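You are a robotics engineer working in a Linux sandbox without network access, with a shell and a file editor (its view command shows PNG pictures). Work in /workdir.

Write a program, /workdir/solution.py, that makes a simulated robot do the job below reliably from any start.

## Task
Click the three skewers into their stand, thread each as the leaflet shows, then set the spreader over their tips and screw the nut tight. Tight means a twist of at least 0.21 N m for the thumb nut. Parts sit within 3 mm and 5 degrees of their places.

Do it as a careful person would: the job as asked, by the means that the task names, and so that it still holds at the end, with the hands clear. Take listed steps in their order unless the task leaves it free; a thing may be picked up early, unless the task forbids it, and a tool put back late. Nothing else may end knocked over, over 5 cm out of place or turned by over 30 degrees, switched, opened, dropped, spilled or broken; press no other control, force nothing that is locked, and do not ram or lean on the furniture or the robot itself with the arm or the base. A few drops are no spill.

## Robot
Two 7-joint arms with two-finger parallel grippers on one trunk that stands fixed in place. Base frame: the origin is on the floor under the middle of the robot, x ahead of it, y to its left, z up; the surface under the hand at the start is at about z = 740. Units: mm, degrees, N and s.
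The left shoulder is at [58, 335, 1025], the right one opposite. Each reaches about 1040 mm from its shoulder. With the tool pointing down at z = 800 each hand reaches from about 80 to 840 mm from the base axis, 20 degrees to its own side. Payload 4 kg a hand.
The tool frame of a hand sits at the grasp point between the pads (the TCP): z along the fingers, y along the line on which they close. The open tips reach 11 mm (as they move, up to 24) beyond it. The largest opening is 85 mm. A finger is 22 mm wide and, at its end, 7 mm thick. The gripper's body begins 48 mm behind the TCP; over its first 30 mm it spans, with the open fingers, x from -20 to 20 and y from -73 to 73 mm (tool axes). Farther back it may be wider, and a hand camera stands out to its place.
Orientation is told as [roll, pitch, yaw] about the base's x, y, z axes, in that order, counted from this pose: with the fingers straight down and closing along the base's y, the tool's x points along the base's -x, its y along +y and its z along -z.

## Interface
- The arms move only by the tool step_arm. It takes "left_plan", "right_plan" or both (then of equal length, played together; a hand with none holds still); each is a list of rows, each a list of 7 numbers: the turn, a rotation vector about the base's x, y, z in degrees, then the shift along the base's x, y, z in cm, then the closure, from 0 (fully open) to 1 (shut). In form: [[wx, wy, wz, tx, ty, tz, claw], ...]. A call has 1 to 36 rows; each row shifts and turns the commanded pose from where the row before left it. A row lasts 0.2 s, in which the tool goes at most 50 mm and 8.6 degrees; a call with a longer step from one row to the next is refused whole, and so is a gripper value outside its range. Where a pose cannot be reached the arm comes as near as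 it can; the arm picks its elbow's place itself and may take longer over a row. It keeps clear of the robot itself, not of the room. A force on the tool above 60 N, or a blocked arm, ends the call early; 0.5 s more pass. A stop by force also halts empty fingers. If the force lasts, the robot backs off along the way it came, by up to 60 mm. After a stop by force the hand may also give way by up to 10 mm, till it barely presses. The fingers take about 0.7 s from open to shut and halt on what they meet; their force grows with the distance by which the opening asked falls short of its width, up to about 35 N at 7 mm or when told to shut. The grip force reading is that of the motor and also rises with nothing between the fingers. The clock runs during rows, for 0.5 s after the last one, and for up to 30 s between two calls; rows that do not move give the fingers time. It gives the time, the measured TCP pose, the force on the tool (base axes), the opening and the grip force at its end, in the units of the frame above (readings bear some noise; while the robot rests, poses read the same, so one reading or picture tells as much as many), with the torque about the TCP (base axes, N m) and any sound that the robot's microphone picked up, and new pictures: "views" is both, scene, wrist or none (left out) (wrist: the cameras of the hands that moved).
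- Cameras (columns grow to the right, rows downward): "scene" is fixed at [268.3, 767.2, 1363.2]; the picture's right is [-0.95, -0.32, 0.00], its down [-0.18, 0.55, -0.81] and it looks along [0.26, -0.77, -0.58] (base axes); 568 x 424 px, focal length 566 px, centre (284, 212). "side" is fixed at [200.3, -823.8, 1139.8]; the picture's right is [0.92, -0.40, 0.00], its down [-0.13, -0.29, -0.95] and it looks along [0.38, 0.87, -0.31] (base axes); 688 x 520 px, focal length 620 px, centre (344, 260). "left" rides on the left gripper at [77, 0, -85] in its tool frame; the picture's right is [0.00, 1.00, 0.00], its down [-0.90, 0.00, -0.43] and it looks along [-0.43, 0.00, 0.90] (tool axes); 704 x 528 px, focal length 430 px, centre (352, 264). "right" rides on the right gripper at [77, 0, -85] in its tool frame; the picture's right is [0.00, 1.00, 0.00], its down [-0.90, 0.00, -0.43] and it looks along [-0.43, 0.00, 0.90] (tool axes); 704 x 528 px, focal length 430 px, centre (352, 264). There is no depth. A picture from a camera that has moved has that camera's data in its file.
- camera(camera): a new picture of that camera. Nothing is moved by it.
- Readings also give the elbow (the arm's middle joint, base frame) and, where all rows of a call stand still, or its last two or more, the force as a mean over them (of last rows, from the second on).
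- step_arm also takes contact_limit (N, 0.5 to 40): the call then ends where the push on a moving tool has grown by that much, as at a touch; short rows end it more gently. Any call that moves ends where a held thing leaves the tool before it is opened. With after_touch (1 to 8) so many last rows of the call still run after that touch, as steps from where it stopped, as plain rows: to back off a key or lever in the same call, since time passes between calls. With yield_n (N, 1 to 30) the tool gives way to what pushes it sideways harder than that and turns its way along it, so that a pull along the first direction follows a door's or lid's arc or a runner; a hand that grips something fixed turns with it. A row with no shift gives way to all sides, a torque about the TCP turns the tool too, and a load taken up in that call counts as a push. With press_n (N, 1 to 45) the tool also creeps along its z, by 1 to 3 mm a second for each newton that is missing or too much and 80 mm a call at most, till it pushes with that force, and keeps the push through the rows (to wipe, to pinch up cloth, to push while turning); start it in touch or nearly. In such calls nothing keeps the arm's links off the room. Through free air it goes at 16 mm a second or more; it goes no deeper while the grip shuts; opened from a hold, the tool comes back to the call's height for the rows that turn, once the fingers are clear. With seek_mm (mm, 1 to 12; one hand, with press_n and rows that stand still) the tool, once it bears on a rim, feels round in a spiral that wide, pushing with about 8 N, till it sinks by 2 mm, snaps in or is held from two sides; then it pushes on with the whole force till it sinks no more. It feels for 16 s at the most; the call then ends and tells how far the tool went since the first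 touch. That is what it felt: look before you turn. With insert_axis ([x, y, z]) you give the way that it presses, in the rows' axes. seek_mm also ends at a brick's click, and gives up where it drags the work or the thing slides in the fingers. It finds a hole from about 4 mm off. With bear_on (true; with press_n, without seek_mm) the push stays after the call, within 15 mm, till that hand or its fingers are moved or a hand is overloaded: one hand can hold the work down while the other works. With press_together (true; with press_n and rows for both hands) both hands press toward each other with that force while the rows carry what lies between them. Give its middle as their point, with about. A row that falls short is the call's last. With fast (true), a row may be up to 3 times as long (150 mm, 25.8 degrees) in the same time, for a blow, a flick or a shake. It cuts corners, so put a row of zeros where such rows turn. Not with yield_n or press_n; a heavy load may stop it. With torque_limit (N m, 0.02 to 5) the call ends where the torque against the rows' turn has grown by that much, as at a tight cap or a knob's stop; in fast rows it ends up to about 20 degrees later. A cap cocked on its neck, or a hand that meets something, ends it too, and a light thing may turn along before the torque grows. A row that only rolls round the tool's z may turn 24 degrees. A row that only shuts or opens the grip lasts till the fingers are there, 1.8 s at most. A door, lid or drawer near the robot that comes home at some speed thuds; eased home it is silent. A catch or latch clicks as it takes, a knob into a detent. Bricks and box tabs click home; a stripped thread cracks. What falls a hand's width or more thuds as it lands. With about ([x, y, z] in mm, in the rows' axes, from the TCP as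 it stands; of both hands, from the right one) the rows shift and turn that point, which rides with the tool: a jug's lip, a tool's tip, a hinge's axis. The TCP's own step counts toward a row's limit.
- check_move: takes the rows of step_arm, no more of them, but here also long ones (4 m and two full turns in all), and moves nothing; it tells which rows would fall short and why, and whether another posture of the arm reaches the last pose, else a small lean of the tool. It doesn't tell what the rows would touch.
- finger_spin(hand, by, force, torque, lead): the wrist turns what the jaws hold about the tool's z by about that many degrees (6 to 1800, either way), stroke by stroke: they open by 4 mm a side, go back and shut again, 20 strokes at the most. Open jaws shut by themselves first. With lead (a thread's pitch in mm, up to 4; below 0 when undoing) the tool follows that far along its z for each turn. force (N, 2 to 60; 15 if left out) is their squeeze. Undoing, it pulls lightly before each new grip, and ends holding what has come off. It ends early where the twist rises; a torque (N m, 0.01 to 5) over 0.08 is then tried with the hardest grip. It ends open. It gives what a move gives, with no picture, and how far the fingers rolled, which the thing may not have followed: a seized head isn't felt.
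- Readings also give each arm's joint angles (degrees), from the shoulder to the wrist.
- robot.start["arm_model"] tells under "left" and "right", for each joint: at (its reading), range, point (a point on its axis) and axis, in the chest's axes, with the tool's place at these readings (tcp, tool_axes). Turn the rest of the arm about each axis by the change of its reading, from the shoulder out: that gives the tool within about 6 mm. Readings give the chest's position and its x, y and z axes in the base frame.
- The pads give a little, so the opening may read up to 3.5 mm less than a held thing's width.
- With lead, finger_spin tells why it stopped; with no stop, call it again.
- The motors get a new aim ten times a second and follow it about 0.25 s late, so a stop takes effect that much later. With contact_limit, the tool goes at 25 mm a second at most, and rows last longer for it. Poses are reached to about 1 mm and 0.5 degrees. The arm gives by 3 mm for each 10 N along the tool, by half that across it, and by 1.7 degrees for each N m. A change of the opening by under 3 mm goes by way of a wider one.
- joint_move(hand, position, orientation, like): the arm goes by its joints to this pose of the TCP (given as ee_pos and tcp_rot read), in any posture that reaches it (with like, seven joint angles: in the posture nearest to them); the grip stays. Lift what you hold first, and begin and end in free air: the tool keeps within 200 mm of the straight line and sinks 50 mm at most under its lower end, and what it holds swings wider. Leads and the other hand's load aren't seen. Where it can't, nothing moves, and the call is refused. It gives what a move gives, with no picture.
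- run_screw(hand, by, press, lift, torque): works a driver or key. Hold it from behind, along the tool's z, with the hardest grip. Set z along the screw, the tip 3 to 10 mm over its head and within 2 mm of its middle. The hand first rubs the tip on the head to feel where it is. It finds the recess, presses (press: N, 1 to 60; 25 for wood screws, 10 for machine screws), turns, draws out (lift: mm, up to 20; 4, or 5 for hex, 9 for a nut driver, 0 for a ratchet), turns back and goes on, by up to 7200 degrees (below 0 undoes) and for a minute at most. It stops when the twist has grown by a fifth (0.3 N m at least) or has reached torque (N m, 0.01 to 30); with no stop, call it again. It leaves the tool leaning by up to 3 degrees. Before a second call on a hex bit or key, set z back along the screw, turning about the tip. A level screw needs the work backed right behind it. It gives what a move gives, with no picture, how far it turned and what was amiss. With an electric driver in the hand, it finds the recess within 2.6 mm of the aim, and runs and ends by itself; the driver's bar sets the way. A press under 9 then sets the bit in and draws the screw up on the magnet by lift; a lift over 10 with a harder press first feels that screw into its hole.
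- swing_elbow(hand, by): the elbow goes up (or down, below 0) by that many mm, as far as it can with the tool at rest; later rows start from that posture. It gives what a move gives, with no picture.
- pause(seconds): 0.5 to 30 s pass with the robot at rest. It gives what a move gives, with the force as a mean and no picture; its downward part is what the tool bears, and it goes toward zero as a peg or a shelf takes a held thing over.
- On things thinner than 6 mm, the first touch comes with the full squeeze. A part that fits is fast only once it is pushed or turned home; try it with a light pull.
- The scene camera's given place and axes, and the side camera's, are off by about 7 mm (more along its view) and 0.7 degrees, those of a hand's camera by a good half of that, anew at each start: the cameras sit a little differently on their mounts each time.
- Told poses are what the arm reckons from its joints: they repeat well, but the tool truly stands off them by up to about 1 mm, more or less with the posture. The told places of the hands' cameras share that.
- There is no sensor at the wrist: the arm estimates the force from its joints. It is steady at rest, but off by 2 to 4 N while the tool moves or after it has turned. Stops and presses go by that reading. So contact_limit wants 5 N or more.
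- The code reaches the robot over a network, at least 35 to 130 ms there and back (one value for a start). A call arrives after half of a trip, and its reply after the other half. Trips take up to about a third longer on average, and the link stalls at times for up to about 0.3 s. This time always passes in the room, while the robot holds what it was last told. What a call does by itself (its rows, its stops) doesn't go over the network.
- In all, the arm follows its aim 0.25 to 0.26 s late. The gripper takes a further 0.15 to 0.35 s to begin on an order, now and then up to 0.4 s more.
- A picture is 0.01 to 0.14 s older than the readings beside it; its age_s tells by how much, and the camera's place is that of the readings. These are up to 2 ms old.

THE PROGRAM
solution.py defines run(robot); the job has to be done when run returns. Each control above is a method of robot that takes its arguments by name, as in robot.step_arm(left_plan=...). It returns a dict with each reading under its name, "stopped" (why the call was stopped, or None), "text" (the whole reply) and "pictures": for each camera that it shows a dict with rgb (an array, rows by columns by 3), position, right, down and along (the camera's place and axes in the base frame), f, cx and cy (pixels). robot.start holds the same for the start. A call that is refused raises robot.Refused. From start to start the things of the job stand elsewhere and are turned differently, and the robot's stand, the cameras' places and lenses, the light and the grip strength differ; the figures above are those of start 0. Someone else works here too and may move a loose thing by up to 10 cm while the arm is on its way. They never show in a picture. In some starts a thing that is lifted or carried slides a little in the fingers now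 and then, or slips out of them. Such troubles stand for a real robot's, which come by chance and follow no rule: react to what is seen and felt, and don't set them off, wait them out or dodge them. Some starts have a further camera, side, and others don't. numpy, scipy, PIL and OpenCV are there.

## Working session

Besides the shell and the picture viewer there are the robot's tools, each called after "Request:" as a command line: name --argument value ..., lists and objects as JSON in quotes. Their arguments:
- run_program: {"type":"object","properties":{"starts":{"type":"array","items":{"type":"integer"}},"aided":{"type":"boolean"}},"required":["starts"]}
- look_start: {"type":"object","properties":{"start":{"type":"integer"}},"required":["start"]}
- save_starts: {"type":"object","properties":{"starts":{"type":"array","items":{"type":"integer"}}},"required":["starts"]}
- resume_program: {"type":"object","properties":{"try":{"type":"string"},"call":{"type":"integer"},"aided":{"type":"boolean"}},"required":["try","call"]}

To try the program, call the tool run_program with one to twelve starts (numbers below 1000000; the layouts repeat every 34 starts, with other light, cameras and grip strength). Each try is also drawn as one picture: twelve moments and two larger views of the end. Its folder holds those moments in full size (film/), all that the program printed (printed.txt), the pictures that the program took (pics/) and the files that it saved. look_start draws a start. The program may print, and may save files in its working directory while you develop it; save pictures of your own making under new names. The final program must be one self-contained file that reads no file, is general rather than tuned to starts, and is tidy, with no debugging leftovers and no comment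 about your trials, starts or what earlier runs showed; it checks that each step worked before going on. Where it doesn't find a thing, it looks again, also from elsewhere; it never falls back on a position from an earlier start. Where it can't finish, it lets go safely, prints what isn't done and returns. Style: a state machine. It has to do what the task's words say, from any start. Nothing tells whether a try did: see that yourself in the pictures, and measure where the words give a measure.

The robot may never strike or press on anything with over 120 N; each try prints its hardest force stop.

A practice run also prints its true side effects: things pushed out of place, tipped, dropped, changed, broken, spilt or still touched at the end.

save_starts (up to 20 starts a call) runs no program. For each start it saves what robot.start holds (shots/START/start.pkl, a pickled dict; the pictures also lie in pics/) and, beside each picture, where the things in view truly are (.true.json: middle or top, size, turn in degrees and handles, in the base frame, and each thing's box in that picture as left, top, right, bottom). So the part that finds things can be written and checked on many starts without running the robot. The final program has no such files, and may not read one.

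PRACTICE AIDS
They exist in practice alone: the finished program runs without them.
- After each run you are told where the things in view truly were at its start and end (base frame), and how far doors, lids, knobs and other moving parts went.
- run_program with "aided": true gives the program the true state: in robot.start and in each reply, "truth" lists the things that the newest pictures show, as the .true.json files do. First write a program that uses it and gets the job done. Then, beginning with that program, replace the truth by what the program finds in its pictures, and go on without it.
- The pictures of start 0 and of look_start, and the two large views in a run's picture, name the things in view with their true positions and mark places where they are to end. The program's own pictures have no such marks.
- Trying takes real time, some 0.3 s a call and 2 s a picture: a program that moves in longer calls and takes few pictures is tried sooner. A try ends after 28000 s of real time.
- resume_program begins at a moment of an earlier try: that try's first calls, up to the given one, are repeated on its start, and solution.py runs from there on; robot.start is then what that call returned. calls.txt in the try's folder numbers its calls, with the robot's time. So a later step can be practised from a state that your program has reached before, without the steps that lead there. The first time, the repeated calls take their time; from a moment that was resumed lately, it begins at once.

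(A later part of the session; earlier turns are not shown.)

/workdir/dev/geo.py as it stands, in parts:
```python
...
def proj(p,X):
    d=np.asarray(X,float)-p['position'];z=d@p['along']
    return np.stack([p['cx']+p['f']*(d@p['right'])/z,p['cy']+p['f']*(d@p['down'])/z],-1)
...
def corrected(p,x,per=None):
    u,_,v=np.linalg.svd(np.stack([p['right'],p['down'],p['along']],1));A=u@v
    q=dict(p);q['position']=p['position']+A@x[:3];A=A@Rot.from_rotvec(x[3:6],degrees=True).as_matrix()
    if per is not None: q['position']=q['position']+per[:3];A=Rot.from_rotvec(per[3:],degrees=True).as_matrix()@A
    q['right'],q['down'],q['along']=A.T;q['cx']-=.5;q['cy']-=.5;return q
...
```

```bash
cd /workdir && cat dev/geo.py dev/truths.py dev/mont.py && cat dev/e5.py
```

```text
import numpy as np,json,pickle,cv2
def loadpic(base):
    base=base[:-4] if base.endswith('.png') else base
    p={k:(np.array(v) if isinstance(v,list) else v) for k,v in json.load(open(base+'.json')).items()}
    p['rgb']=cv2.imread(base+'.png')[:,:,::-1].copy(); return p
def ray(p,u,v):
    d=p['along']+p['right']*(u-p['cx'])/p['f']+p['down']*(v-p['cy'])/p['f']; return d/np.linalg.norm(d)
def tri(obs):
    A=np.zeros((3,3));b=np.zeros(3)
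    for p,u,v in obs:
        d=ray(p,u,v);M=np.eye(3)-np.outer(d,d);A+=M;b+=M@p['position']
    x=np.linalg.solve(A,b)
    return x.round(1),[round(float(np.linalg.norm(np.cross(x-p['position'],ray(p,u,v)))),2) for p,u,v in obs]
def atz(p,u,v,z):
    d=ray(p,u,v);return (p['position']+d*(z-p['position'][2])/d[2]).round(1)
def proj(p,X):
    d=np.asarray(X,float)-p['position'];z=d@p['along']
    return np.stack([p['cx']+p['f']*(d@p['right'])/z,p['cy']+p['f']*(d@p['down'])/z],-1)
from scipy.spatial.transform import Rotation as Rot
def corrected(p,x,per=None):
    u,_,v=np.linalg.svd(np.stack([p['right'],p['down'],p['along']],1));A=u@v
    q=dict(p);q['position']=p['position']+A@x[:3];A=A@Rot.from_rotvec(x[3:6],degrees=True).as_matrix()
    if per is not None: q['position']=q['position']+per[:3];A=Rot.from_rotvec(per[3:],degrees=True).as_matrix()@A
    q['right'],q['down'],q['along']=A.T;q['cx']-=.5;q['cy']-=.5;return q
def crop(p,u0,v0,w,h,k,grid=20):
    im=cv2.resize(p['rgb'][v0:v0+h,u0:u0+w,::-1],None,fx=k,fy=k,interpolation=cv2.INTER_CUBIC)
    if grid:
        for u in range(-(-u0//grid)*grid,u0+w,grid):
            x=int((u-u0+.5)*k);cv2.line(im,(x,0),(x,8),(255,255,0));cv2.putText(im,str(u),(x-12,20),0,.4,(255,255,0))
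        for v in range(-(-v0//grid)*grid,v0+h,grid):
            y=int((v-v0+.5)*k);cv2.line(im,(0,y),(8,y),(255,255,0));cv2.putText(im,str(v),(10,y+4),0,.4,(255,255,0))
    return im
import json,glob,numpy as np
def things(s):
    out={}
    for f in glob.glob(f'/workdir/shots/{s}/pics/*.true.json'):
        for t in json.load(open(f))['things']:
            out[(t['name'],tuple(t['centre']))]=t
    return list(out.values())
if __name__=='__main__':
    import collections
    allp=collections.defaultdict(list)
    for s in range(34):
        T=things(s)
        st=[t for t in T if t['name']=='skewer stand'][0]
        P=np.array([t['centre'] for t in T if t['name']!='skewer stand'])
        D=np.linalg.norm(P[:,None,:2]-P[None,:,:2],axis=2)+np.eye(len(P))*999
        print(s,len(T),st['centre'],st['yaw'],st['size'],st['foot_top_z'],'mind %.0f'%D.min(),'tostand %.0f'%np.linalg.norm(P[:,:2]-st['centre'][:2],axis=1).min(),P.min(0),P.max(0), [t['tilt'] for t in T if t['tilt']])
        for t in T: allp[t['name']].append(tuple(t['size']))
    for k,v in allp.items(): print(k,collections.Counter(v))
import sys,cv2,numpy as np
# usage: mont.py out cols scale rot files...
out,cols,sc,rot=sys.argv[1],int(sys.argv[2]),float(sys.argv[3]),int(sys.argv[4])
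ims=[]
for f in sys.argv[5:]:
    im=cv2.imread(f)
    if rot: im=im[::-1,::-1].copy()
    im=cv2.resize(im,(int(704*sc),int(528*sc)),interpolation=cv2.INTER_CUBIC if sc>=1 else cv2.INTER_AREA)
    cv2.putText(im,f.split('/')[-1][:-4],(3,14),0,0.5,(0,255,255),1); ims.append(im)
while len(ims)%cols: ims.append(ims[0]*0)
cv2.imwrite('/workdir/view/'+out+'.png',np.vstack([np.hstack(ims[i:i+cols]) for i in range(0,len(ims),cols)]))
def run(robot):
    b=Bot(robot); t0=time.time(); Z=np.array([0,0,1.])
    T=robot.start['truth']
    roll_over(b)
    S=[np.array(v) for v in([632.9,50.1,768],[554.85,95.15,768],[554.85,5.05,768])]
    K=[((710.9,70.9,768),(715.1,74.2,872.4)),((717.2,28.4,768),(720.1,25,871.4)),((723.6,-13.3,768),(726.3,-16.9,872.8))]
    h='left'
    b.go('right',[560,-150,900],ht(75,80))
    for i,((lo,hi),s) in enumerate(zip(K,S)):
        lo,hi=np.array(lo),np.array(hi);a=(hi-lo)/np.linalg.norm(hi-lo)
        g=hi-a*32
        R=align(Z,a)@ht(-15,18); p=g-5*R[:,2]
        path(b,h,[(p+a*110,R,45),(p,R,30)],claw=.55)
        b.go(h,p,R,claw=1)
        R2=ht([-5,-45,35][i],18); p2=s+Z*96-5*R2[:,2]
        path(b,h,[(p+a*40,R,15),(p+a*160,R,45),(p2+Z*140,R2,45),(p2+Z*40,R2,45)])
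        b.go(h,p2+Z*10,R2,hold=1,contact_limit=10)
        b.step(h,[[0,0,0,0,0,-.4,1]]*12,contact_limit=8)
        b.step(h,[[0,0,0,0,0,0,.75]]);b.claw[h]=.75
        b.go(h,b.pos(h)+Z*100)
    def thread(h,xy,hd,s,hd2,t=18,low=845):
        o=min(T,key=lambda o:np.hypot(*(np.array(o['centre'][:2])-xy)));print(o['name'],o['yaw'],hd,hd2,file=LOG)
        R=ht(hd,t);c=np.array(o['centre'],float);f=np.array([np.cos(np.radians(hd)),np.sin(np.radians(hd)),0])
        p=c-f*4;p[2]=o['foot_top_z'][0]+26.5+(3 if o['size'][2]>15 else 0)
        loc=R.T@(c-p)
        q=b.pos(h);q[2]=950
        path(b,h,[(q,b.R(h),45),([p[0],p[1],950],R,45),(p+Z*40,R,45)],claw=.35,views='wrist')
        b.go(h,p,R,step=20,hold=1)
        b.go(h,p,R,claw=1)
        R2=ht(hd2,t);p2=np.array([s[0],s[1],900])-R2@loc
        path(b,h,[([p[0],p[1],950],R,45),([p2[0],p2[1],950],R2,45),(p2,R2,45)])
        b.go(h,p2,R2,hold=1,views='wrist')
        b.step(h,[[0,0,0,0,0,-(900-low)/100,1]]*10,contact_limit=8)
        cl=1-(o['size'][0]+10)/85
        b.step(h,[[0,0,0,0,0,0,cl]]);b.claw[h]=cl
        r=robot.camera(camera='right' if h=='left' else 'left')
        print([(t['name'],t['centre'],t['yaw'],t['tilt']) for t in r['truth'] if np.hypot(t['centre'][0]-s[0],t['centre'][1]-s[1])<10],file=LOG)
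    thread('left',[362,175],-30,S[1],-60)
    thread('left',[504,235],-30,S[0],0)
    thread('left',[443,122],1,S[1],-60)
    thread('left',[621,192],-11,S[0],0)
    thread('left',[427,52],-10,S[1],-60)
    path(b,h,[(b.pos(h)+Z*100,b.R(h),45),([560,250,950],ht(-75,60),45),([560,250,900],ht(-75,80),45)])
    thread('right',[613,-137],29,S[0],0)
    thread('right',[487,-213],22,S[0],0)
    thread('right',[715,-137],20,S[0],0)
    h='right'
    path(b,h,[(b.pos(h)+Z*100,b.R(h),45),([560,-150,950],ht(75,60),45),([560,-150,900],ht(75,90),45)])
    h='left';print('spreader',file=LOG)
    R=ht(0,18);c=np.array([705.55,214.85,746]);p=c+[-2,0,4+27];loc=R.T@(c-p)
    path(b,h,[([600,250,950],R,45),([p[0],p[1],950],R,45),(p+Z*40,R,45)],claw=.5)
    b.go(h,p,R,step=20,hold=1)
    b.go(h,p,R,claw=1)
    p2=np.array([580.85,50.1,902])-R@loc
    path(b,h,[([p[0],p[1],960],R,45),([p2[0],p2[1],960],R,45),(p2,R,45)])
    b.go(h,p2,R,hold=1,views='wrist');b.cam('right')
    b.step(h,[[0,0,0,0,0,-.4,1]]*11,contact_limit=8,views='wrist')
    b.step(h,[[0,0,0,0,0,0,.55]]);b.claw[h]=.55
    b.go(h,b.pos(h)+Z*70,views='wrist');b.cam('right')
    path(b,h,[([560,250,950],ht(-75,60),45),([560,220,880],ht(-80,95),45)],claw=0)
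    h='right';print('nut',file=LOG)
    R=ht(20,0);c=np.array([646.1,-220.8,740]);p=c+[0,0,28];loc=R.T@(c-p)
    path(b,h,[([600,-220,950],R,45),([p[0],p[1],950],R,45),(p+Z*40,R,45)],claw=.4,views='wrist')
    b.go(h,p,R,step=20,hold=1)
    b.go(h,p,R,claw=1)
    p2=np.array([580.85,50.1,902])-R@loc
    path(b,h,[([p[0],p[1],945],R,45),([p2[0],p2[1],945],R,45),(p2,R,45)])
    b.go(h,p2,R,hold=1,views='wrist');b.cam('left')
    b.step(h,[[0,0,0,0,0,-.2,1]]*11,contact_limit=6);b.cam('left')
    for k in range(5):
        b.last=robot.finger_spin(hand=h,by=1080,lead=1.25,torque=0.3);b.show(h);print(b.last[h+'_tcp_rot'],b.last[h+'_ft_torque'],b.last['text'].split('chest axes')[1][60:],file=LOG);b.cam('left')
    b.go(h,b.pos(h)+Z*50,views='wrist');b.cam('left')
    print('real',time.time()-t0)
```

```bash
cd /workdir && ls runs/008_start18 runs/008_start18/pics | head -80 && cat > dev/ds.py <<'E'
import pickle,cv2,numpy as np
STARTS=[1,4,17,18,20,22,23,28,30,31,32,33]
def load(s,run='008'):
    T,D=pickle.load(open(f'/workdir/runs/{run}_start{s}/data.pkl','rb'))
    for d in D:
        d['pic']['rgb']=cv2.imdecode(d['pic']['rgb'],1)
        for k in('position','right','down','along'): d['pic'][k]=np.array(d['pic'][k],float)
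    return T,D
def sheet(ims,cols,name,sc=1):
    ims=[cv2.resize(i,None,fx=sc,fy=sc,interpolation=cv2.INTER_AREA if sc<1 else cv2.INTER_CUBIC) for i in ims]
    while len(ims)%cols: ims.append(ims[0]*0)
    cv2.imwrite(f'/workdir/view/{name}.png',np.vstack([np.hstack(ims[i:i+cols]) for i in range(0,len(ims),cols)])[:,:,::-1])
E
cd dev && python -c "
from ds import *
T,D=load(18)
print([d['tag'] if isinstance(d['tag'],str) else d['tag'][0] for d in D])
print(D[3]['read'].keys(), D[3]['pic'].keys())
sv=[d for d in D if d['tag']=='survey']
L=[d['pic']['rgb'][::-1,::-1] for d in sv if d['hand']=='left'][::-1];R=[d['pic']['rgb'][::-1,::-1] for d in sv if d['hand']=='right'][::-1]
L=[d['pic']['rgb'] for d in sv if d['hand']=='left'][::-1];R=[d['pic']['rgb'] for d in sv if d['hand']=='right'][::-1]
sheet([x for p in zip(L,R) for x in p],2,'a')
"
```

```text
runs/008_start18:
calls.txt
data.pkl
film
film.png
log.txt
pics
printed.txt
solution.py

runs/008_start18/pics:
000_left.json
000_left.png
000_right.json
000_right.png
000_scene.json
000_scene.png
000_side.json
000_side.png
003_left.json
003_left.png
003_right.json
003_right.png
004_left.json
004_left.png
004_right.json
004_right.png
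005_left.json
005_left.png
005_right.json
005_right.png
009_left.json
009_left.png
010_left.json
010_left.png
012_left.json
012_left.png
013_left.json
013_left.png
014_left.json
014_left.png
016_left.json
016_left.png
017_left.json
017_left.png
018_left.json
018_left.png
024_right.json
024_right.png
025_right.json
025_right.png
026_right.json
026_right.png
028_right.json
028_right.png
029_right.json
029_right.png
030_right.json
030_right.png
031_right.json
031_right.png
033_right.json
033_right.png
034_right.json
034_right.png
035_right.json
035_right.png
036_right.json
036_right.png
038_right.json
038_right.png
['start', 'start', 'survey', 'survey', 'survey', 'survey', 'survey', 'survey', 'stand', 'stand', 'high', 'low', 'high', 'low', 'high', 'low', 'stand', 'stand', 'high', 'low', 'high', 'low', 'high', 'low', 'high', 'low', 'high', 'low']
dict_keys(['stopped', 'time', 'left_ee_pos', 'left_tcp_rot', 'left_contact_force', 'left_ft_torque', 'left_opening', 'left_gripper_force', 'left_joint angles', 'left_elbow', 'right_ee_pos', 'right_tcp_rot', 'right_contact_force', 'right_ft_torque', 'right_opening', 'right_gripper_force', 'right_joint angles', 'right_elbow', "left joints allow a turn about the tool's z of", "right joints allow a turn about the tool's z of", 'chest position', 'chest axes', 'truth']) dict_keys(['position', 'right', 'down', 'along', 'f', 'cx', 'cy', 'age_s', 'rgb'])
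```

View /workdir/view/a.png

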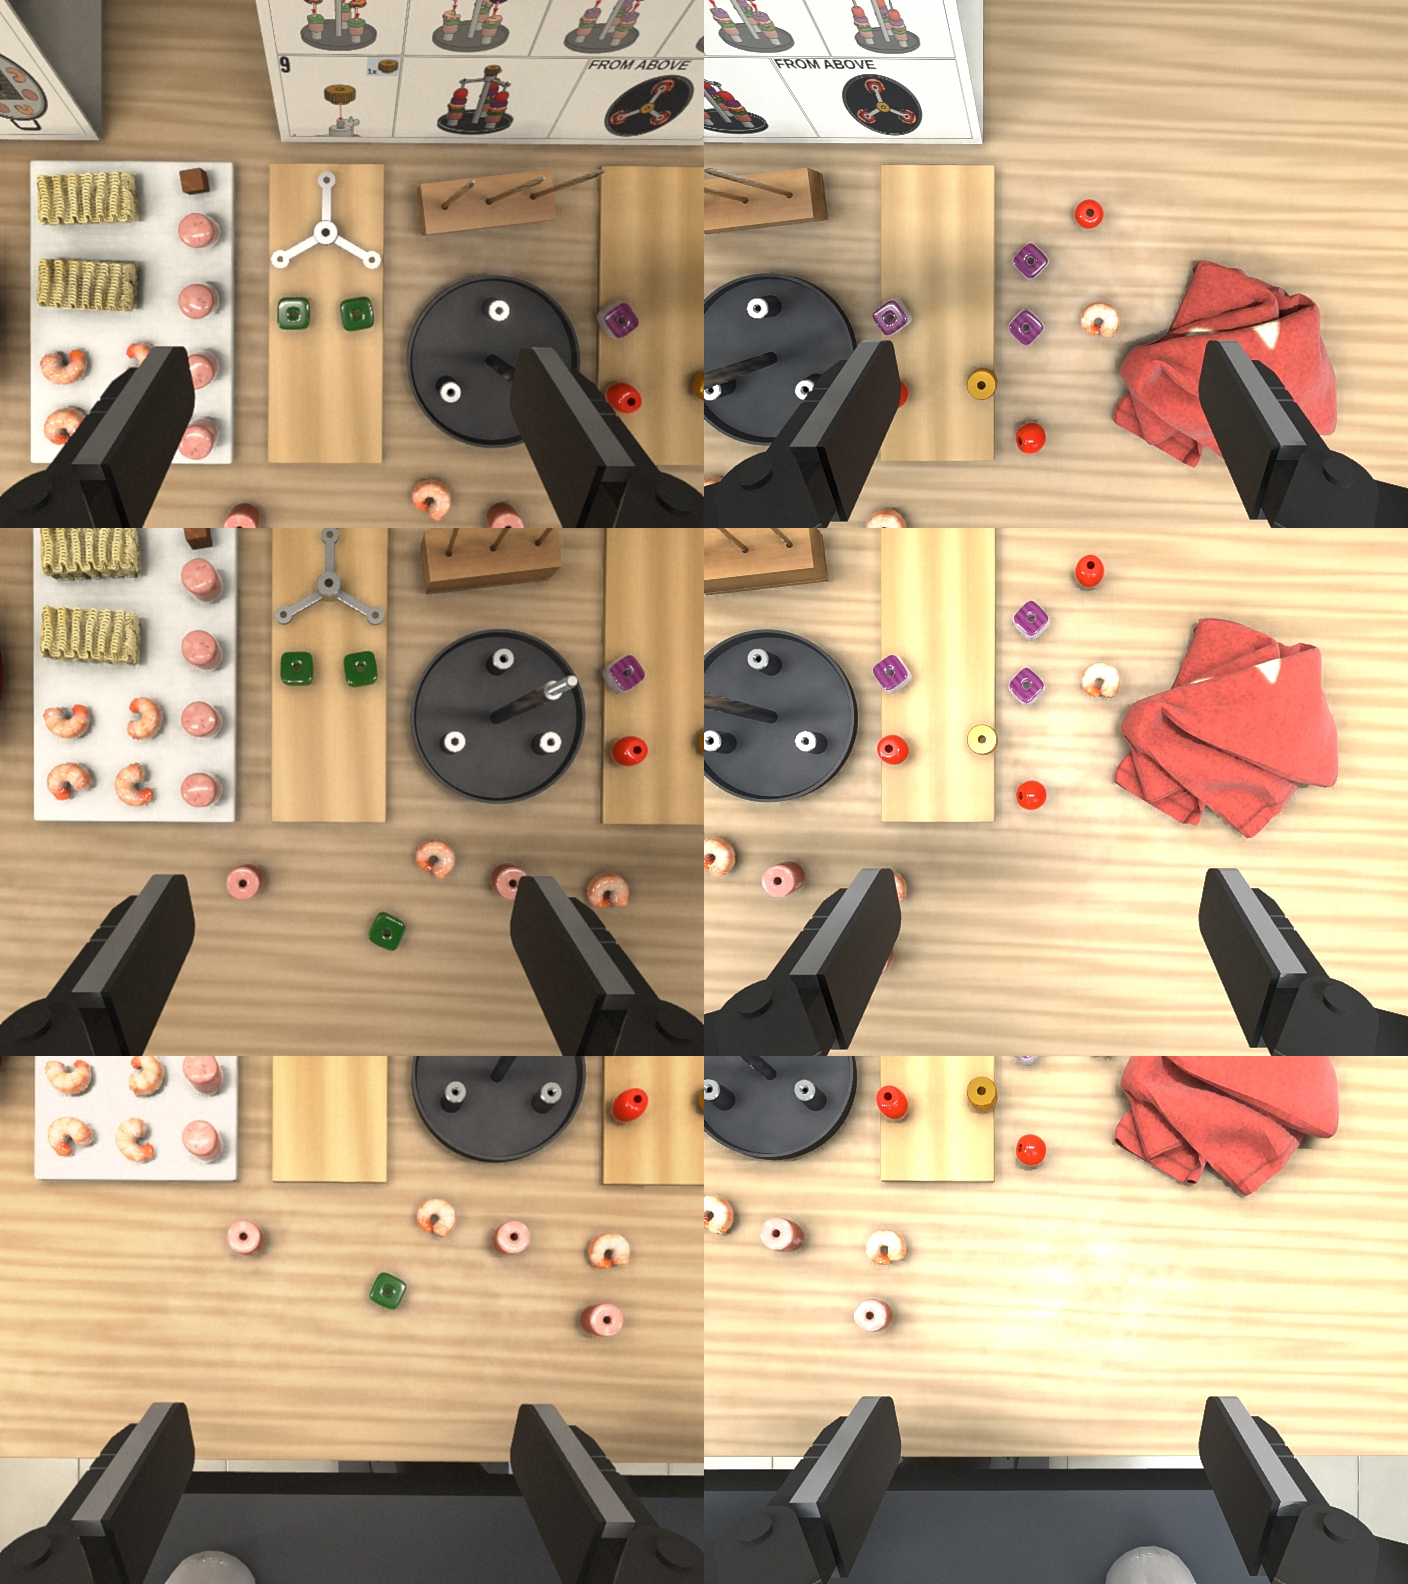

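```bash
cd /workdir/dev && python -c "
from ds import *
T,D=load(18)
sheet([d['pic']['rgb'] for d in D[8:10]+D[16:26]],3,'a',.75)
print([(d['tag'][1]['name'],d['tag'][1]['tilt']) for d in D[18:26]])
"
```

```text
[('cherry tomato', 122), ('cherry tomato', 122), ('curled shrimp', 0), ('curled shrimp', 0), ('curled shrimp', 0), ('curled shrimp', 0), ('sausage round', 0), ('sausage round', 0)]
```

View /workdir/view/a.png

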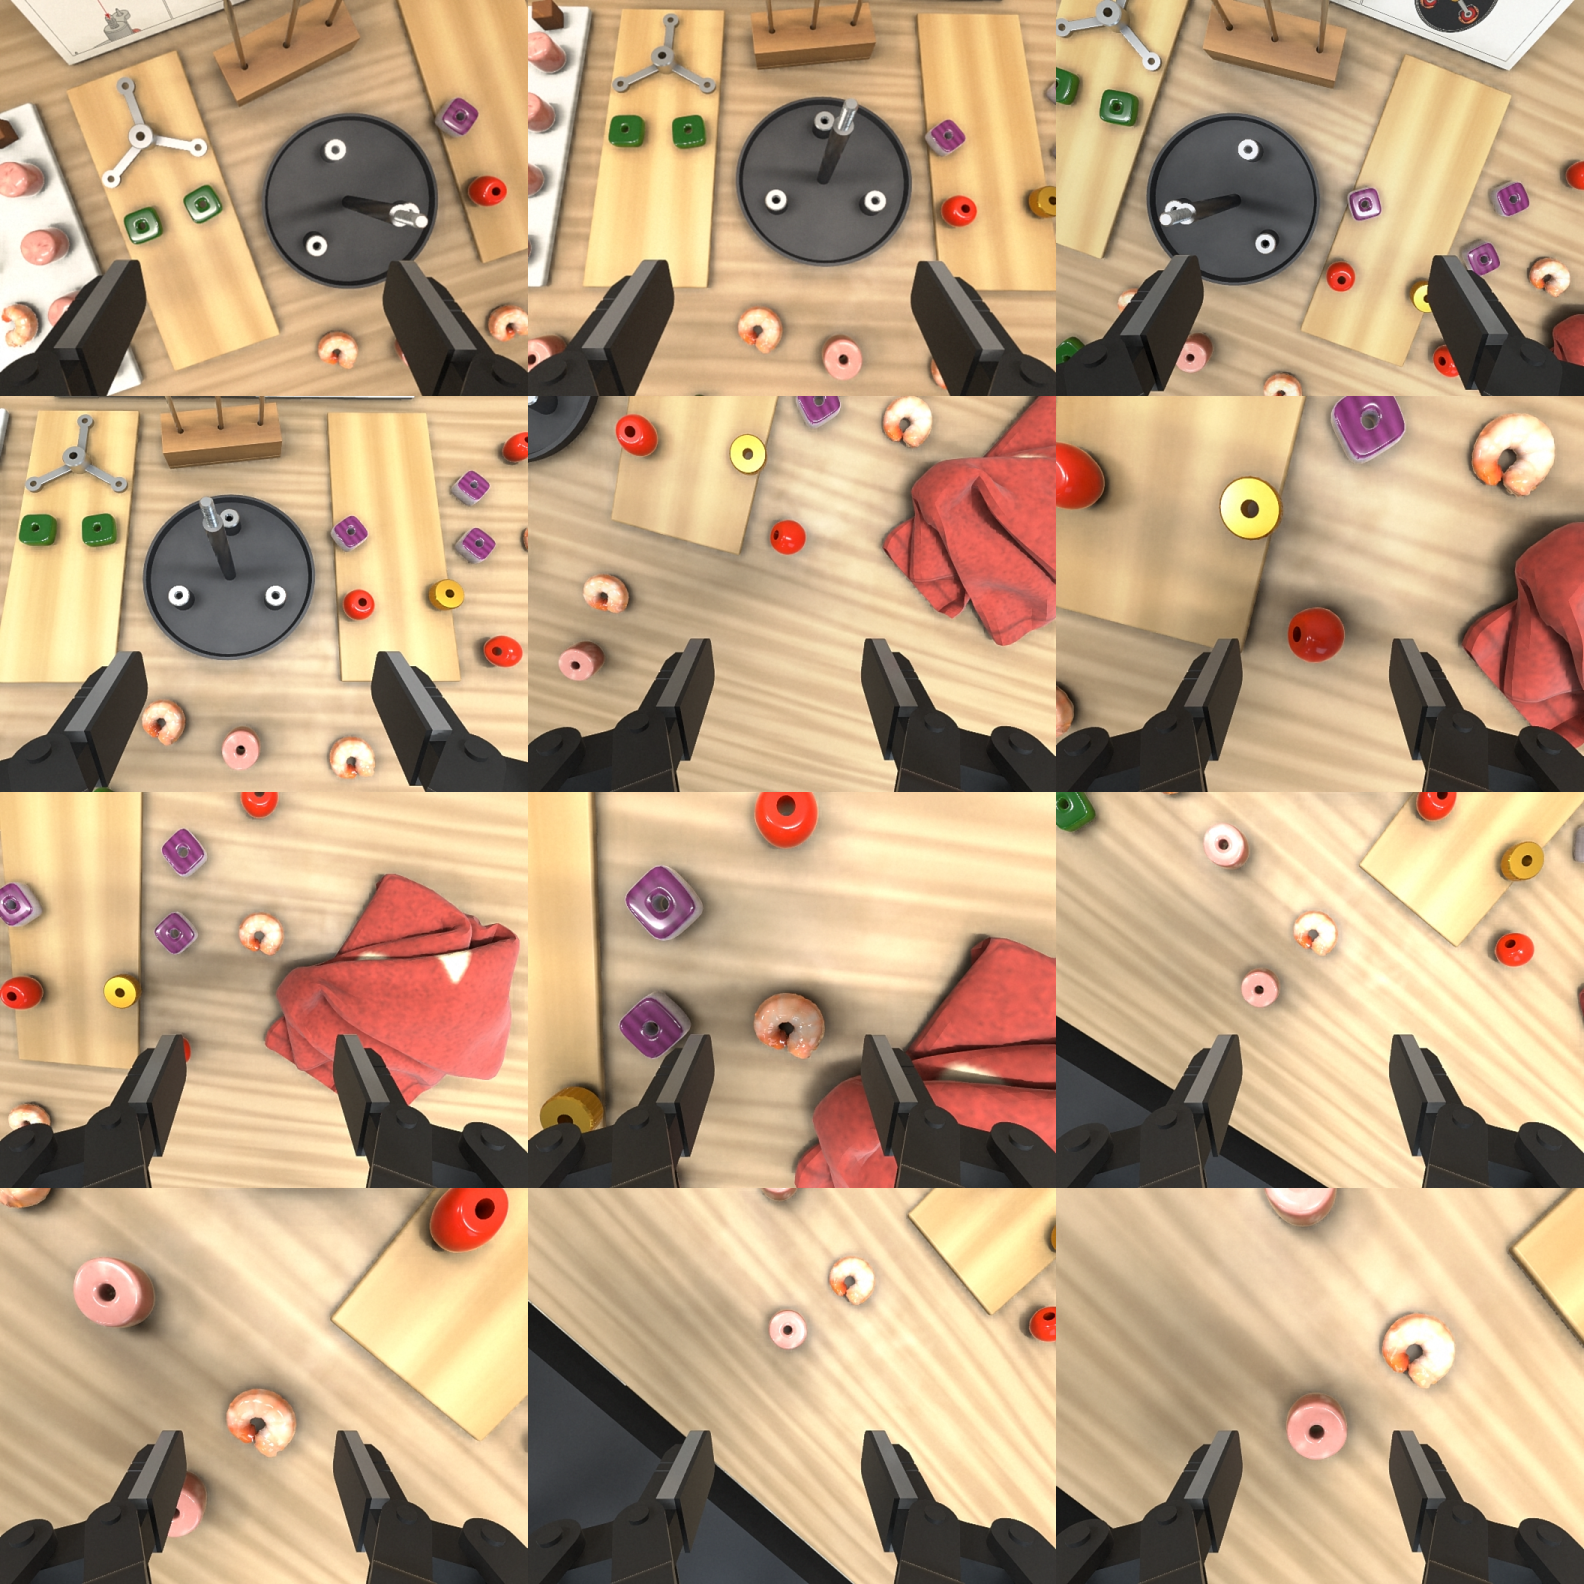

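```bash
cd /workdir/dev && cat ba.py && python -c "
from ds import *
for s in STARTS:
    T,D=load(s)
    print(s,[(d['hand'],d['pic']['f'],d['pic']['cx'],d['pic']['cy'],d['pic']['rgb'].shape) for d in D[:2]],T[0]['foot_top_z'],D[3]['read']['chest position'],D[3]['read']['chest axes'][0])
print(D[3]['pic']['right'],D[3]['pic']['position'],D[3]['read']['left_tcp_rot'])
print(T[:3])
"
```

```text
from geo import *
import glob,itertools,sys
from scipy.optimize import least_squares
from scipy.spatial.transform import Rotation as Rot
def axes(p): return np.stack([p['right'],p['down'],p['along']],1)
def ortho(M):
    u,_,v=np.linalg.svd(M);return u@v
def feats(p):
    g=cv2.cvtColor(p['rgb'],cv2.COLOR_RGB2GRAY)
    m=np.full(g.shape,255,np.uint8);m[310:,:220]=0;m[310:,480:]=0
    k,d=cv2.SIFT_create(1500,contrastThreshold=0.02,enable_precise_upscale=True).detectAndCompute(g,m)
    return np.array([x.pt for x in k]),d
def pairs(pics):
    F=[feats(p) for p in pics];out=[]
    for i,j in itertools.combinations(range(len(pics)),2):
        m=cv2.BFMatcher().knnMatch(F[i][1],F[j][1],k=2)
        for a,b in m:
            if a.distance<0.7*b.distance: out.append((i,j,*F[i][0][a.queryIdx],*F[j][0][a.trainIdx]))
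    return np.array(out)
def resid(x,pics,M,arm,intr=None,per=None):
    A=np.array([ortho(axes(p)) for p in pics]);C=np.array([p['position'] for p in pics])
    X=x.reshape(-1,6)[arm]
    C=C+np.einsum('nij,nj->ni',A,X[:,:3]);A=A@Rot.from_rotvec(X[:,3:],degrees=True).as_matrix()
    if per is not None:
        C=C+per[:,:3];A=Rot.from_rotvec(per[:,3:],degrees=True).as_matrix()@A
    df,k1,dx,dy=intr if intr is not None else (0,0,0,0)
    def rays(i,uv):
        n=(uv-[351.5+dx,263.5+dy])/(429.9+df);n=n*(1+k1*(n**2).sum(1,keepdims=True))
        d=np.einsum('nij,nj->ni',A[i],np.c_[n,np.ones(len(n))]);return d/np.linalg.norm(d,axis=1,keepdims=True)
    i,j=M[:,0].astype(int),M[:,1].astype(int)
    a,b=rays(i,M[:,2:4]),rays(j,M[:,4:6]);t=C[j]-C[i]
    n=np.cross(a,b);nn=np.linalg.norm(n,axis=1)+1e-9
    sa=(np.cross(t,b)*n).sum(1)/nn**2;sb=(np.cross(t,a)*n).sum(1)/nn**2
    return (t*n).sum(1)/nn/np.hypot(sa,sb)*430,sa,sb
if __name__=='__main__':
    fs=[f for f in sorted(glob.glob('../runs/004_start0/pics/*t.png')) if int(f.split('/')[-1][:3])<=40]+sorted(glob.glob('../runs/003_start0/pics/*t.png'))[2:-1]
    pics=[loadpic(f) for f in fs];arm=np.array([int('right' in f) for f in fs])
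    M=pairs(pics)
    r,sa,sb=resid(np.zeros(12),pics,M,arm)
    base=np.array([np.linalg.norm(pics[int(m[0])]['position']-pics[int(m[1])]['position']) for m in M])
    M=M[(abs(r)<12)&(sa>80)&(sb>80)&(sa<900)&(base>30)];print(len(M))
    np.set_printoptions(precision=3,suppress=True,linewidth=150)
    s=least_squares(lambda x:resid(x,pics,M,arm)[0],np.zeros(12),loss='cauchy',f_scale=.5);print(s.x.reshape(2,6),np.median(abs(s.fun)))
    s=least_squares(lambda x:resid(x[:12],pics,M,arm,x[12:])[0],np.r_[s.x,0,0,0,0],loss='cauchy',f_scale=.5);print(s.x[:12].reshape(2,6),s.x[12:],np.median(abs(s.fun)))
    n=len(pics);w=np.tile([1/.4]*3+[1/.05]*3,n)*.3
    def rob(r): return np.sign(r)*.3*np.sqrt(np.log1p((r/.3)**2))
    s=least_squares(lambda x:np.r_[rob(resid(x[:12],pics,M,arm,x[12:16],x[16:].reshape(-1,6))[0]),x[16:]*w],np.r_[s.x,np.zeros(6*n)],max_nfev=25);print(s.x[:12].reshape(2,6),s.x[12:16],np.median(abs(s.fun[:len(M)])))
    per=s.x[16:].reshape(-1,6)
    for a in(0,1): print(per[arm==a].mean(0),per[arm==a].std(0))
    pickle.dump((fs,s.x),open('ba0.pkl','wb'))
1 [('right', 429.9, 352.0, 264.0, (528, 704, 3)), ('left', 429.9, 352.0, 264.0, (528, 704, 3))] [740.0, 895.0] [0.2, -0.2, 1024.8] [1.0, 0.0, 0.0]
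4 [('right', 429.9, 352.0, 264.0, (528, 704, 3)), ('left', 429.9, 352.0, 264.0, (528, 704, 3))] [740.0, 895.0] [0.1, -0.2, 1024.9] [1.0, 0.0, -0.0001]
17 [('right', 429.9, 352.0, 264.0, (528, 704, 3)), ('left', 429.9, 352.0, 264.0, (528, 704, 3))] [740.0, 895.0] [-0.2, 0.2, 1024.9] [1.0, 0.0, 0.0]
18 [('right', 429.9, 352.0, 264.0, (528, 704, 3)), ('left', 429.9, 352.0, 264.0, (528, 704, 3))] [740.0, 895.0] [0.1, -0.0, 1024.8] [1.0, 0.0, 0.0]
20 [('right', 429.9, 352.0, 264.0, (528, 704, 3)), ('left', 429.9, 352.0, 264.0, (528, 704, 3))] [740.0, 895.0] [-0.1, -0.1, 1024.7] [1.0, 0.0, 0.0]
22 [('right', 429.9, 352.0, 264.0, (528, 704, 3)), ('left', 429.9, 352.0, 264.0, (528, 704, 3))] [740.0, 895.0] [0.1, 0.1, 1024.8] [1.0, 0.0, 0.0]
23 [('right', 429.9, 352.0, 264.0, (528, 704, 3)), ('left', 429.9, 352.0, 264.0, (528, 704, 3))] [740.0, 895.0] [-0.3, -0.2, 1024.9] [1.0, 0.0, 0.0]
28 [('right', 429.9, 352.0, 264.0, (528, 704, 3)), ('left', 429.9, 352.0, 264.0, (528, 704, 3))] [740.0, 895.0] [-0.1, 0.0, 1024.8] [1.0, 0.0, 0.0]
30 [('right', 429.9, 352.0, 264.0, (528, 704, 3)), ('left', 429.9, 352.0, 264.0, (528, 704, 3))] [740.0, 895.0] [-0.1, -0.1, 1024.8] [1.0, 0.0, -0.0001]
31 [('right', 429.9, 352.0, 264.0, (528, 704, 3)), ('left', 429.9, 352.0, 264.0, (528, 704, 3))] [740.0, 895.0] [-0.1, 0.1, 1024.8] [1.0, 0.0, 0.0]
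32 [('right', 429.9, 352.0, 264.0, (528, 704, 3)), ('left', 429.9, 352.0, 264.0, (528, 704, 3))] [740.0, 895.0] [-0.1, -0.1, 1024.7] [1.0, 0.0, 0.0]
33 [('right', 429.9, 352.0, 264.0, (528, 704, 3)), ('left', 429.9, 352.0, 264.0, (528, 704, 3))] [740.0, 895.0] [0.1, -0.0, 1024.9] [1.0, 0.0, 0.0]
[ 0.0017 -0.9999 -0.0095] [ 340.1  189.  1178.6] [-0.7, 24.9, 179.8]
[{'name': 'skewer stand', 'centre': [581.0, 0.0, 817.0], 'size': [170.0, 170.0, 155.0], 'yaw': -90.0, 'tilt': 0, 'foot_top_z': [740.0, 895.0]}, {'name': 'sausage round', 'centre': [635.0, 175.0, 756.0], 'size': [34.0, 34.0, 21.0], 'yaw': 46.0, 'tilt': 0, 'foot_top_z': [746.0, 767.0]}, {'name': 'sausage round', 'centre': [421.0, -32.0, 750.0], 'size': [34.0, 34.0, 21.0], 'yaw': 110.0, 'tilt': 0, 'foot_top_z': [740.0, 761.0]}]
```

```bash
mkdir -p /workdir/src && cd /workdir/dev && cat > cal1.py <<'E'
import sys,time,itertools
from ds import *
from scipy.optimize import least_squares
from scipy.spatial.transform import Rotation as Rot
from scipy.sparse import coo_matrix
from scipy.sparse.csgraph import connected_components
np.set_printoptions(precision=2,suppress=True,linewidth=170)
def axes(p):
    u,_,v=np.linalg.svd(np.stack([p['right'],p['down'],p['along']],1));return u@v
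def feats(p):
    g=cv2.cvtColor(p['rgb'],cv2.COLOR_RGB2GRAY)
    m=np.full(g.shape,255,np.uint8);m[325:,:215]=0;m[325:,485:]=0
    k,d=cv2.SIFT_create(1200,contrastThreshold=0.02,enable_precise_upscale=True).detectAndCompute(g,m)
    ok=[x.size<14 for x in k]
    return np.array([x.pt for x in k])[ok],d[ok]
def run(s,free):
    T,D=load(s)
    D=[d for d in D if d['tag'] in('survey','stand','start') or (ALL and d['tag'][0]=='high')]
    P=[d['pic'] for d in D];arm=np.array([int(d['hand']=='right') for d in D])
    A0=np.array([axes(p) for p in P]);C0=np.array([p['position'] for p in P])
    F=[feats(p) for p in P];off=np.cumsum([0]+[len(f[0]) for f in F])
    uv=(np.vstack([f[0] for f in F])-[351.5,263.5])/429.9;vi=np.repeat(np.arange(len(P)),np.diff(off))
    ray=np.einsum('nij,nj->ni',A0[vi],np.c_[uv,np.ones(len(uv))])
    L=[]
    for i,j in itertools.combinations(range(len(P)),2):
        m=np.array([(a.queryIdx+off[i],a.trainIdx+off[j]) for a,b in cv2.BFMatcher().knnMatch(F[i][1],F[j][1],k=2) if a.distance<.7*b.distance]).reshape(-1,2).astype(int)
        n=np.cross(ray[m[:,0]],ray[m[:,1]]);t=C0[j]-C0[i];nn=(n*n).sum(1)+1e-12
        z=C0[i][2]+ray[m[:,0],2]*(np.cross(t,ray[m[:,1]])*n).sum(1)/nn
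        L.append(m[(abs(n@t)/np.sqrt(nn)<12)&(z>715)&(z<950)])
    L=np.vstack(L)
    _,lab=connected_components(coo_matrix((np.ones(len(L)),L.T),shape=(len(uv),)*2),directed=False)
    keep=np.bincount(lab)[lab]>1
    n=len(P);sig=np.r_[np.tile([4,4,6,.4,.4,.4,.01 if free else 1e-6],2),np.tile([.3]*3+[.04]*3,n)]
    x=np.zeros(len(sig))
    def res(x,k):
        M=x[:14].reshape(2,7)[arm];per=x[14:].reshape(-1,6)
        C=C0+np.einsum('nij,nj->ni',A0,M[:,:3])+per[:,:3];A=A0@Rot.from_rotvec(M[:,3:6]+per[:,3:],degrees=True).as_matrix()
        v=vi[k];t=np.unique(lab[k],return_inverse=True)[1];q=uv[k]/(1+M[v,6:7])
        d=np.einsum('nij,nj->ni',A[v],np.c_[q,np.ones(len(v))]);d/=np.linalg.norm(d,axis=1,keepdims=True)
        N=np.eye(3)-d[:,:,None]*d[:,None]
        S=coo_matrix((np.ones(len(t)),(t,np.arange(len(t))))).tocsr()
        X=np.linalg.solve((S@N.reshape(-1,9)).reshape(-1,3,3)+1e-9*np.eye(3),(S@np.einsum('nij,nj->ni',N,C[v]))[...,None])[...,0]
        l=np.einsum('nji,nj->ni',A[v],X[t]-C[v]);res.X=X
        return (l[:,:2]/l[:,2:]-q)*430
    t0=time.time()
    for lim in(12,4,1.5,.8):
        e=np.linalg.norm(res(x,keep),axis=1);worst=np.zeros(lab.max()+1);np.maximum.at(worst,lab[keep],e)
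        k=keep&(worst[lab]<lim)
        def f(x):
            r=res(x,k).ravel();c=lim/3
            return np.r_[r/np.sqrt(1+(r/c)**2)**.5/.4,x/sig]
        sol=least_squares(f,x,x_scale=sig,max_nfev=3);x=sol.x
    sd=np.sqrt(np.diag(np.linalg.inv(sol.jac.T@sol.jac)))
    z=res.X[:,2];print(s,k.sum(),'rms %.2f'%res(x,k).std(),'t %.1f'%(time.time()-t0),'table %.1f'%np.median(z[abs(z-740)<4]))
    print('   ',x[:6],'%.4f'%x[6],x[7:13],'%.4f'%x[13],'sd',sd[:6],'%.4f'%sd[6])
    return x[:14]
out={}
for s in STARTS[:int(sys.argv[1])]:
    ALL=0;run(s,1);run(s,0);ALL=1;out[s]=run(s,1)
E
python cal1.py 5
```

```text
1 837 rms 0.23 t 0.9 table 740.8
    [ 2.16  0.01  4.29  0.05  0.01 -0.  ] 0.0004 [ 3.11  4.21  8.5   0.58 -0.41  0.25] -0.0059 sd [0.34 0.38 1.43 0.04 0.04 0.05] 0.0024
1 840 rms 0.23 t 0.9 table 740.6
    [2.22 0.02 4.56 0.05 0.   0.  ] 0.0000 [ 3.09  4.19  6.54  0.58 -0.41  0.25] -0.0000 sd [0.34 0.38 1.21 0.04 0.04 0.05] 0.0000
1 1181 rms 0.23 t 2.5 table 740.8
    [2.14 0.07 4.82 0.07 0.02 0.  ] -0.0006 [ 3.26  4.03  7.36  0.55 -0.43  0.24] -0.0023 sd [0.3  0.32 0.91 0.04 0.04 0.04] 0.0020
4 635 rms 0.21 t 0.7 table 740.2
    [-3.59 -1.22 -3.94  0.48  0.21  0.04] -0.0004 [-0.36  4.31  2.55 -0.45 -0.08 -0.01] 0.0019 sd [0.53 0.44 1.54 0.05 0.07 0.05] 0.0028
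4 637 rms 0.22 t 1.2 table 740.0
    [-3.61 -1.25 -4.    0.48  0.21  0.04] -0.0000 [-0.5   4.4   3.34 -0.43 -0.07 -0.01] 0.0000 sd [0.53 0.43 1.25 0.05 0.07 0.05] 0.0000
4 1049 rms 0.22 t 3.2 table 739.9
    [-3.46 -1.5  -4.67  0.45  0.2   0.06] 0.0016 [-0.31  4.04  4.   -0.47 -0.09  0.  ] -0.0017 sd [0.36 0.37 0.86 0.05 0.05 0.04] 0.0019
17 745 rms 0.22 t 0.9 table 739.8
    [-0.24  2.93  1.86 -0.05  0.03 -0.12] 0.0013 [ 1.71 -1.03  0.14  0.15  0.19  0.1 ] 0.0076 sd [0.41 0.44 1.52 0.05 0.05 0.05] 0.0027
17 741 rms 0.22 t 0.8 table 739.9
    [-0.34  3.08  2.23 -0.03  0.05 -0.14] -0.0000 [ 1.26 -0.71  2.64  0.19  0.26  0.1 ] 0.0000 sd [0.4  0.43 1.21 0.05 0.05 0.05] 0.0000
17 1098 rms 0.21 t 2.9 table 739.8
    [-0.39  2.81  1.64 -0.04  0.03 -0.1 ] 0.0019 [ 1.4  -0.84  1.63  0.17  0.24  0.14] 0.0034 sd [0.34 0.39 0.95 0.05 0.05 0.04] 0.0021
18 744 rms 0.24 t 1.4 table 739.5
    [-0.92 -1.37  8.55  0.02  0.16 -0.31] -0.0006 [-0.33  0.14 -0.3   0.16  0.64 -0.03] 0.0057 sd [0.32 0.44 1.5  0.05 0.04 0.05] 0.0024
18 739 rms 0.23 t 1.4 table 739.7
    [-0.92 -1.37  8.18  0.01  0.16 -0.31] -0.0000 [-0.38 -0.07  1.35  0.11  0.65 -0.03] 0.0000 sd [0.32 0.42 1.27 0.05 0.04 0.05] 0.0000
18 1229 rms 0.23 t 2.6 table 740.6
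    [-0.42 -0.98  6.07  0.01  0.1  -0.31] 0.0006 [ 0.64 -0.19 -1.61  0.04  0.53 -0.06] 0.0031 sd [0.3  0.36 0.88 0.04 0.04 0.04] 0.0019
20 628 rms 0.22 t 0.8 table 739.9
    [ 2.53 -3.3   7.16  0.05  0.35 -0.02] 0.0010 [ 0.23 -3.91  2.7   0.34  0.09  0.23] -0.0025 sd [0.5  0.53 1.64 0.06 0.06 0.05] 0.0030
20 624 rms 0.22 t 0.8 table 739.7
    [ 2.56 -3.32  7.64  0.05  0.35 -0.02] 0.0000 [ 0.29 -3.88  2.08  0.35  0.08  0.23] -0.0000 sd [0.49 0.5  1.26 0.06 0.06 0.05] 0.0000
20 1033 rms 0.23 t 2.7 table 739.9
    [ 2.64 -3.97  6.82 -0.02  0.33  0.01] 0.0006 [ 0.37 -3.88  1.07  0.34  0.06  0.26] 0.0005 sd [0.4  0.44 0.95 0.05 0.05 0.04] 0.0022
```

```bash
cd /workdir/dev && sed -i 's/^    ALL=0;run(s,1);run(s,0);ALL=1;out\[s\]=run(s,1)/    ALL=1;out[s]=run(s,0)\npickle.dump(out,open("cal_ba.pkl","wb"))/' cal1.py && python cal1.py 12 | grep table | tr '\n' ';' && python -c "
from ds import *
ims=[]
for s,k in((18,4),(4,5),(30,0),(31,3)):
    T,D=load(s);im=D[k]['pic']['rgb'][320:].astype(float)/255
    print(D[k]['read'][D[k]['hand']+'_opening'])
    ims.append((np.hstack([im[:,:230],im[:,-230:]])**.55*255).astype(np.uint8))
sheet(ims[:3],1,'a',2.6)
"
```

```text
1 1179 rms 0.23 t 3.0 table 740.6;4 1040 rms 0.22 t 2.9 table 740.1;17 1089 rms 0.21 t 2.1 table 740.1;18 1207 rms 0.22 t 2.7 table 740.7;20 1031 rms 0.23 t 2.7 table 739.9;22 1186 rms 0.23 t 2.8 table 739.4;23 1051 rms 0.21 t 2.2 table 741.0;28 1235 rms 0.23 t 2.6 table 740.4;30 1027 rms 0.22 t 2.6 table 740.3;31 1102 rms 0.22 t 2.7 table 740.5;32 1356 rms 0.21 t 3.5 table 740.1;33 1347 rms 0.23 t 3.4 table 740.0;85.2
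85.3
85.2
85.2
```

View /workdir/view/a.png

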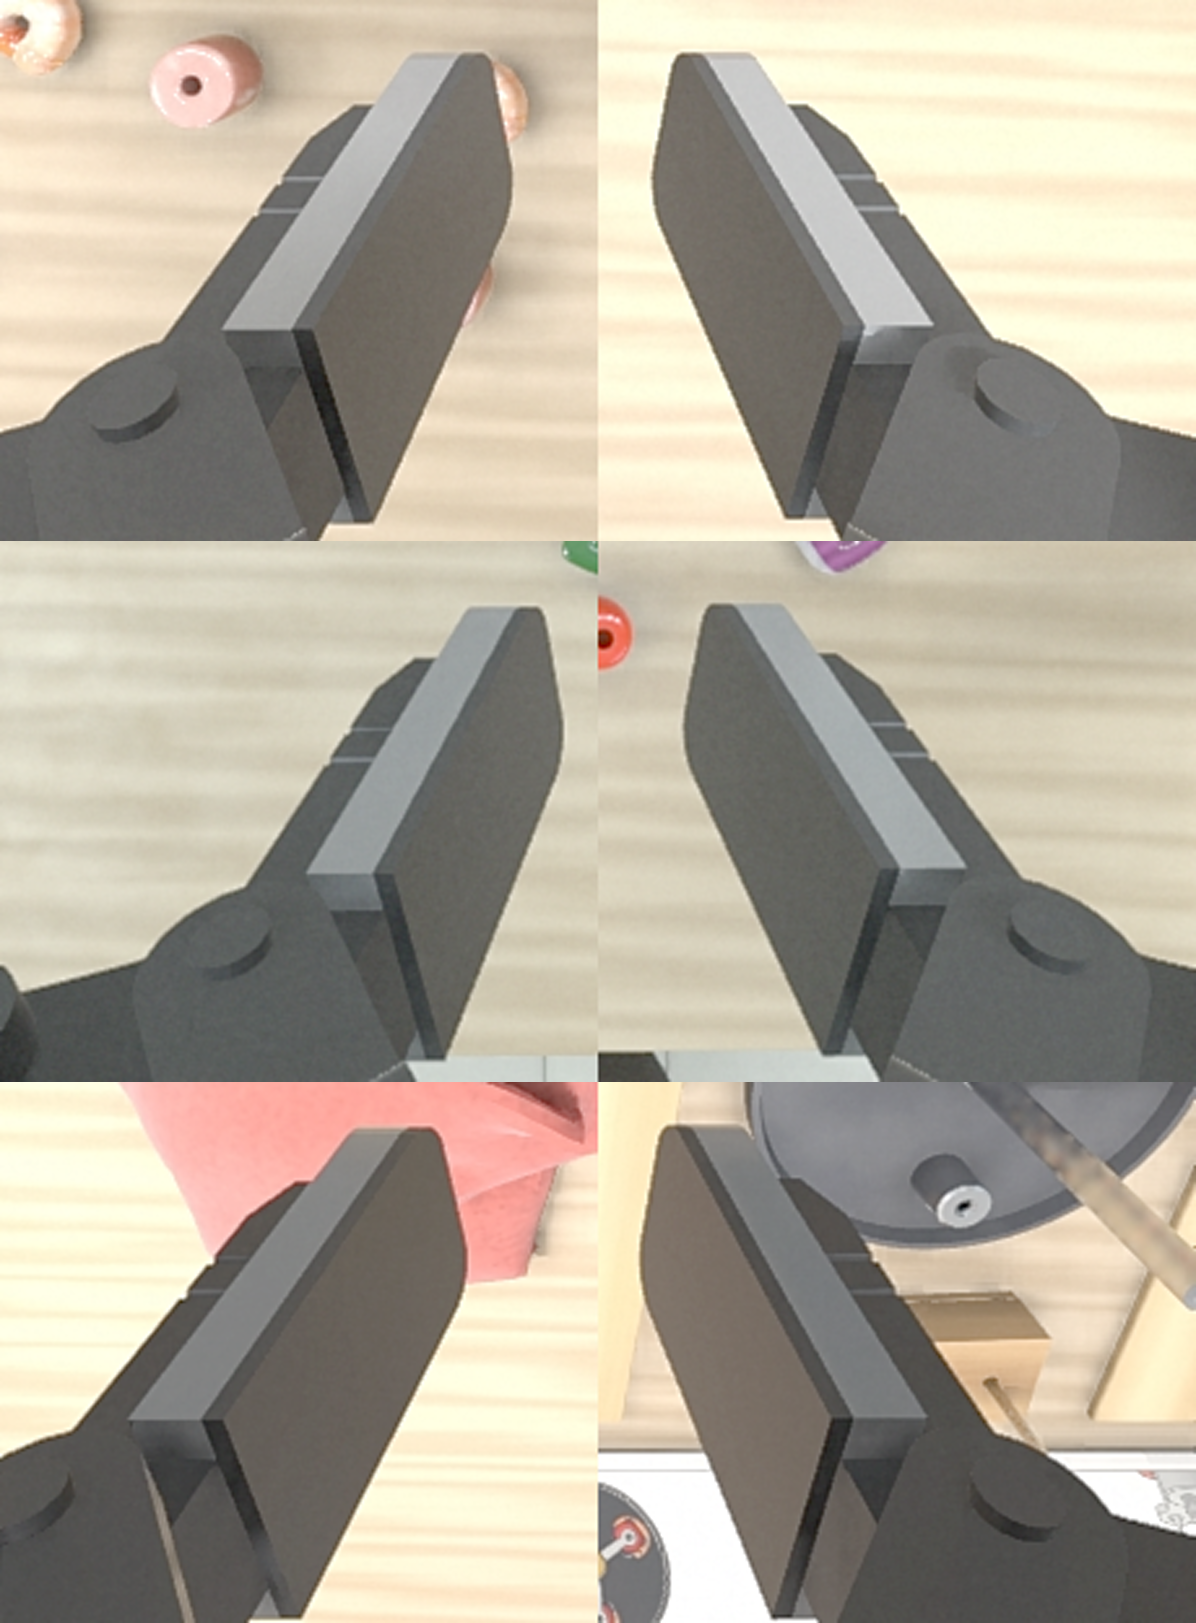

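```bash
cd /workdir/dev && cat >> ds.py <<'E'
from geo import corrected,proj
def loadc(s):
    T,D=load(s);x=pickle.load(open('/workdir/dev/cal_ba.pkl','rb'))[s].reshape(2,7)
    for d in D: d['cal']=corrected(d['pic'],x[int(d['hand']=='right')])
    return T,D
E
python -c "
from ds import *
import collections
G=collections.defaultdict(list)
for s in STARTS:
    T,D=loadc(s)
    for d in D:
        if d['tag'][0]=='low':
            t=d['tag'][1];p=d['cal'];u=proj(p,t['centre']);k=430/np.dot(t['centre']-p['position'],p['along'])
            M=np.array([[k/3.2,0,u[0]-96*k/3.2],[0,k/3.2,u[1]-96*k/3.2]])
            im=cv2.warpAffine(p['rgb'],M,(192,192),flags=cv2.INTER_CUBIC|cv2.WARP_INVERSE_MAP)
            cv2.putText(im,'%d t%d'%(s,t['tilt']),(2,12),0,.4,(0,0,255));G[t['name']].append((-t['tilt'],len(G[t['name']]),im))
ims=[]
for k,v in G.items():
    v=[x[2] for x in sorted(v,key=lambda x:x[:2])];n=24 if 'shr' in k else 8
    ims+=v[:n]
sheet(ims,8,'a')
"
```

```text
(no output)
```

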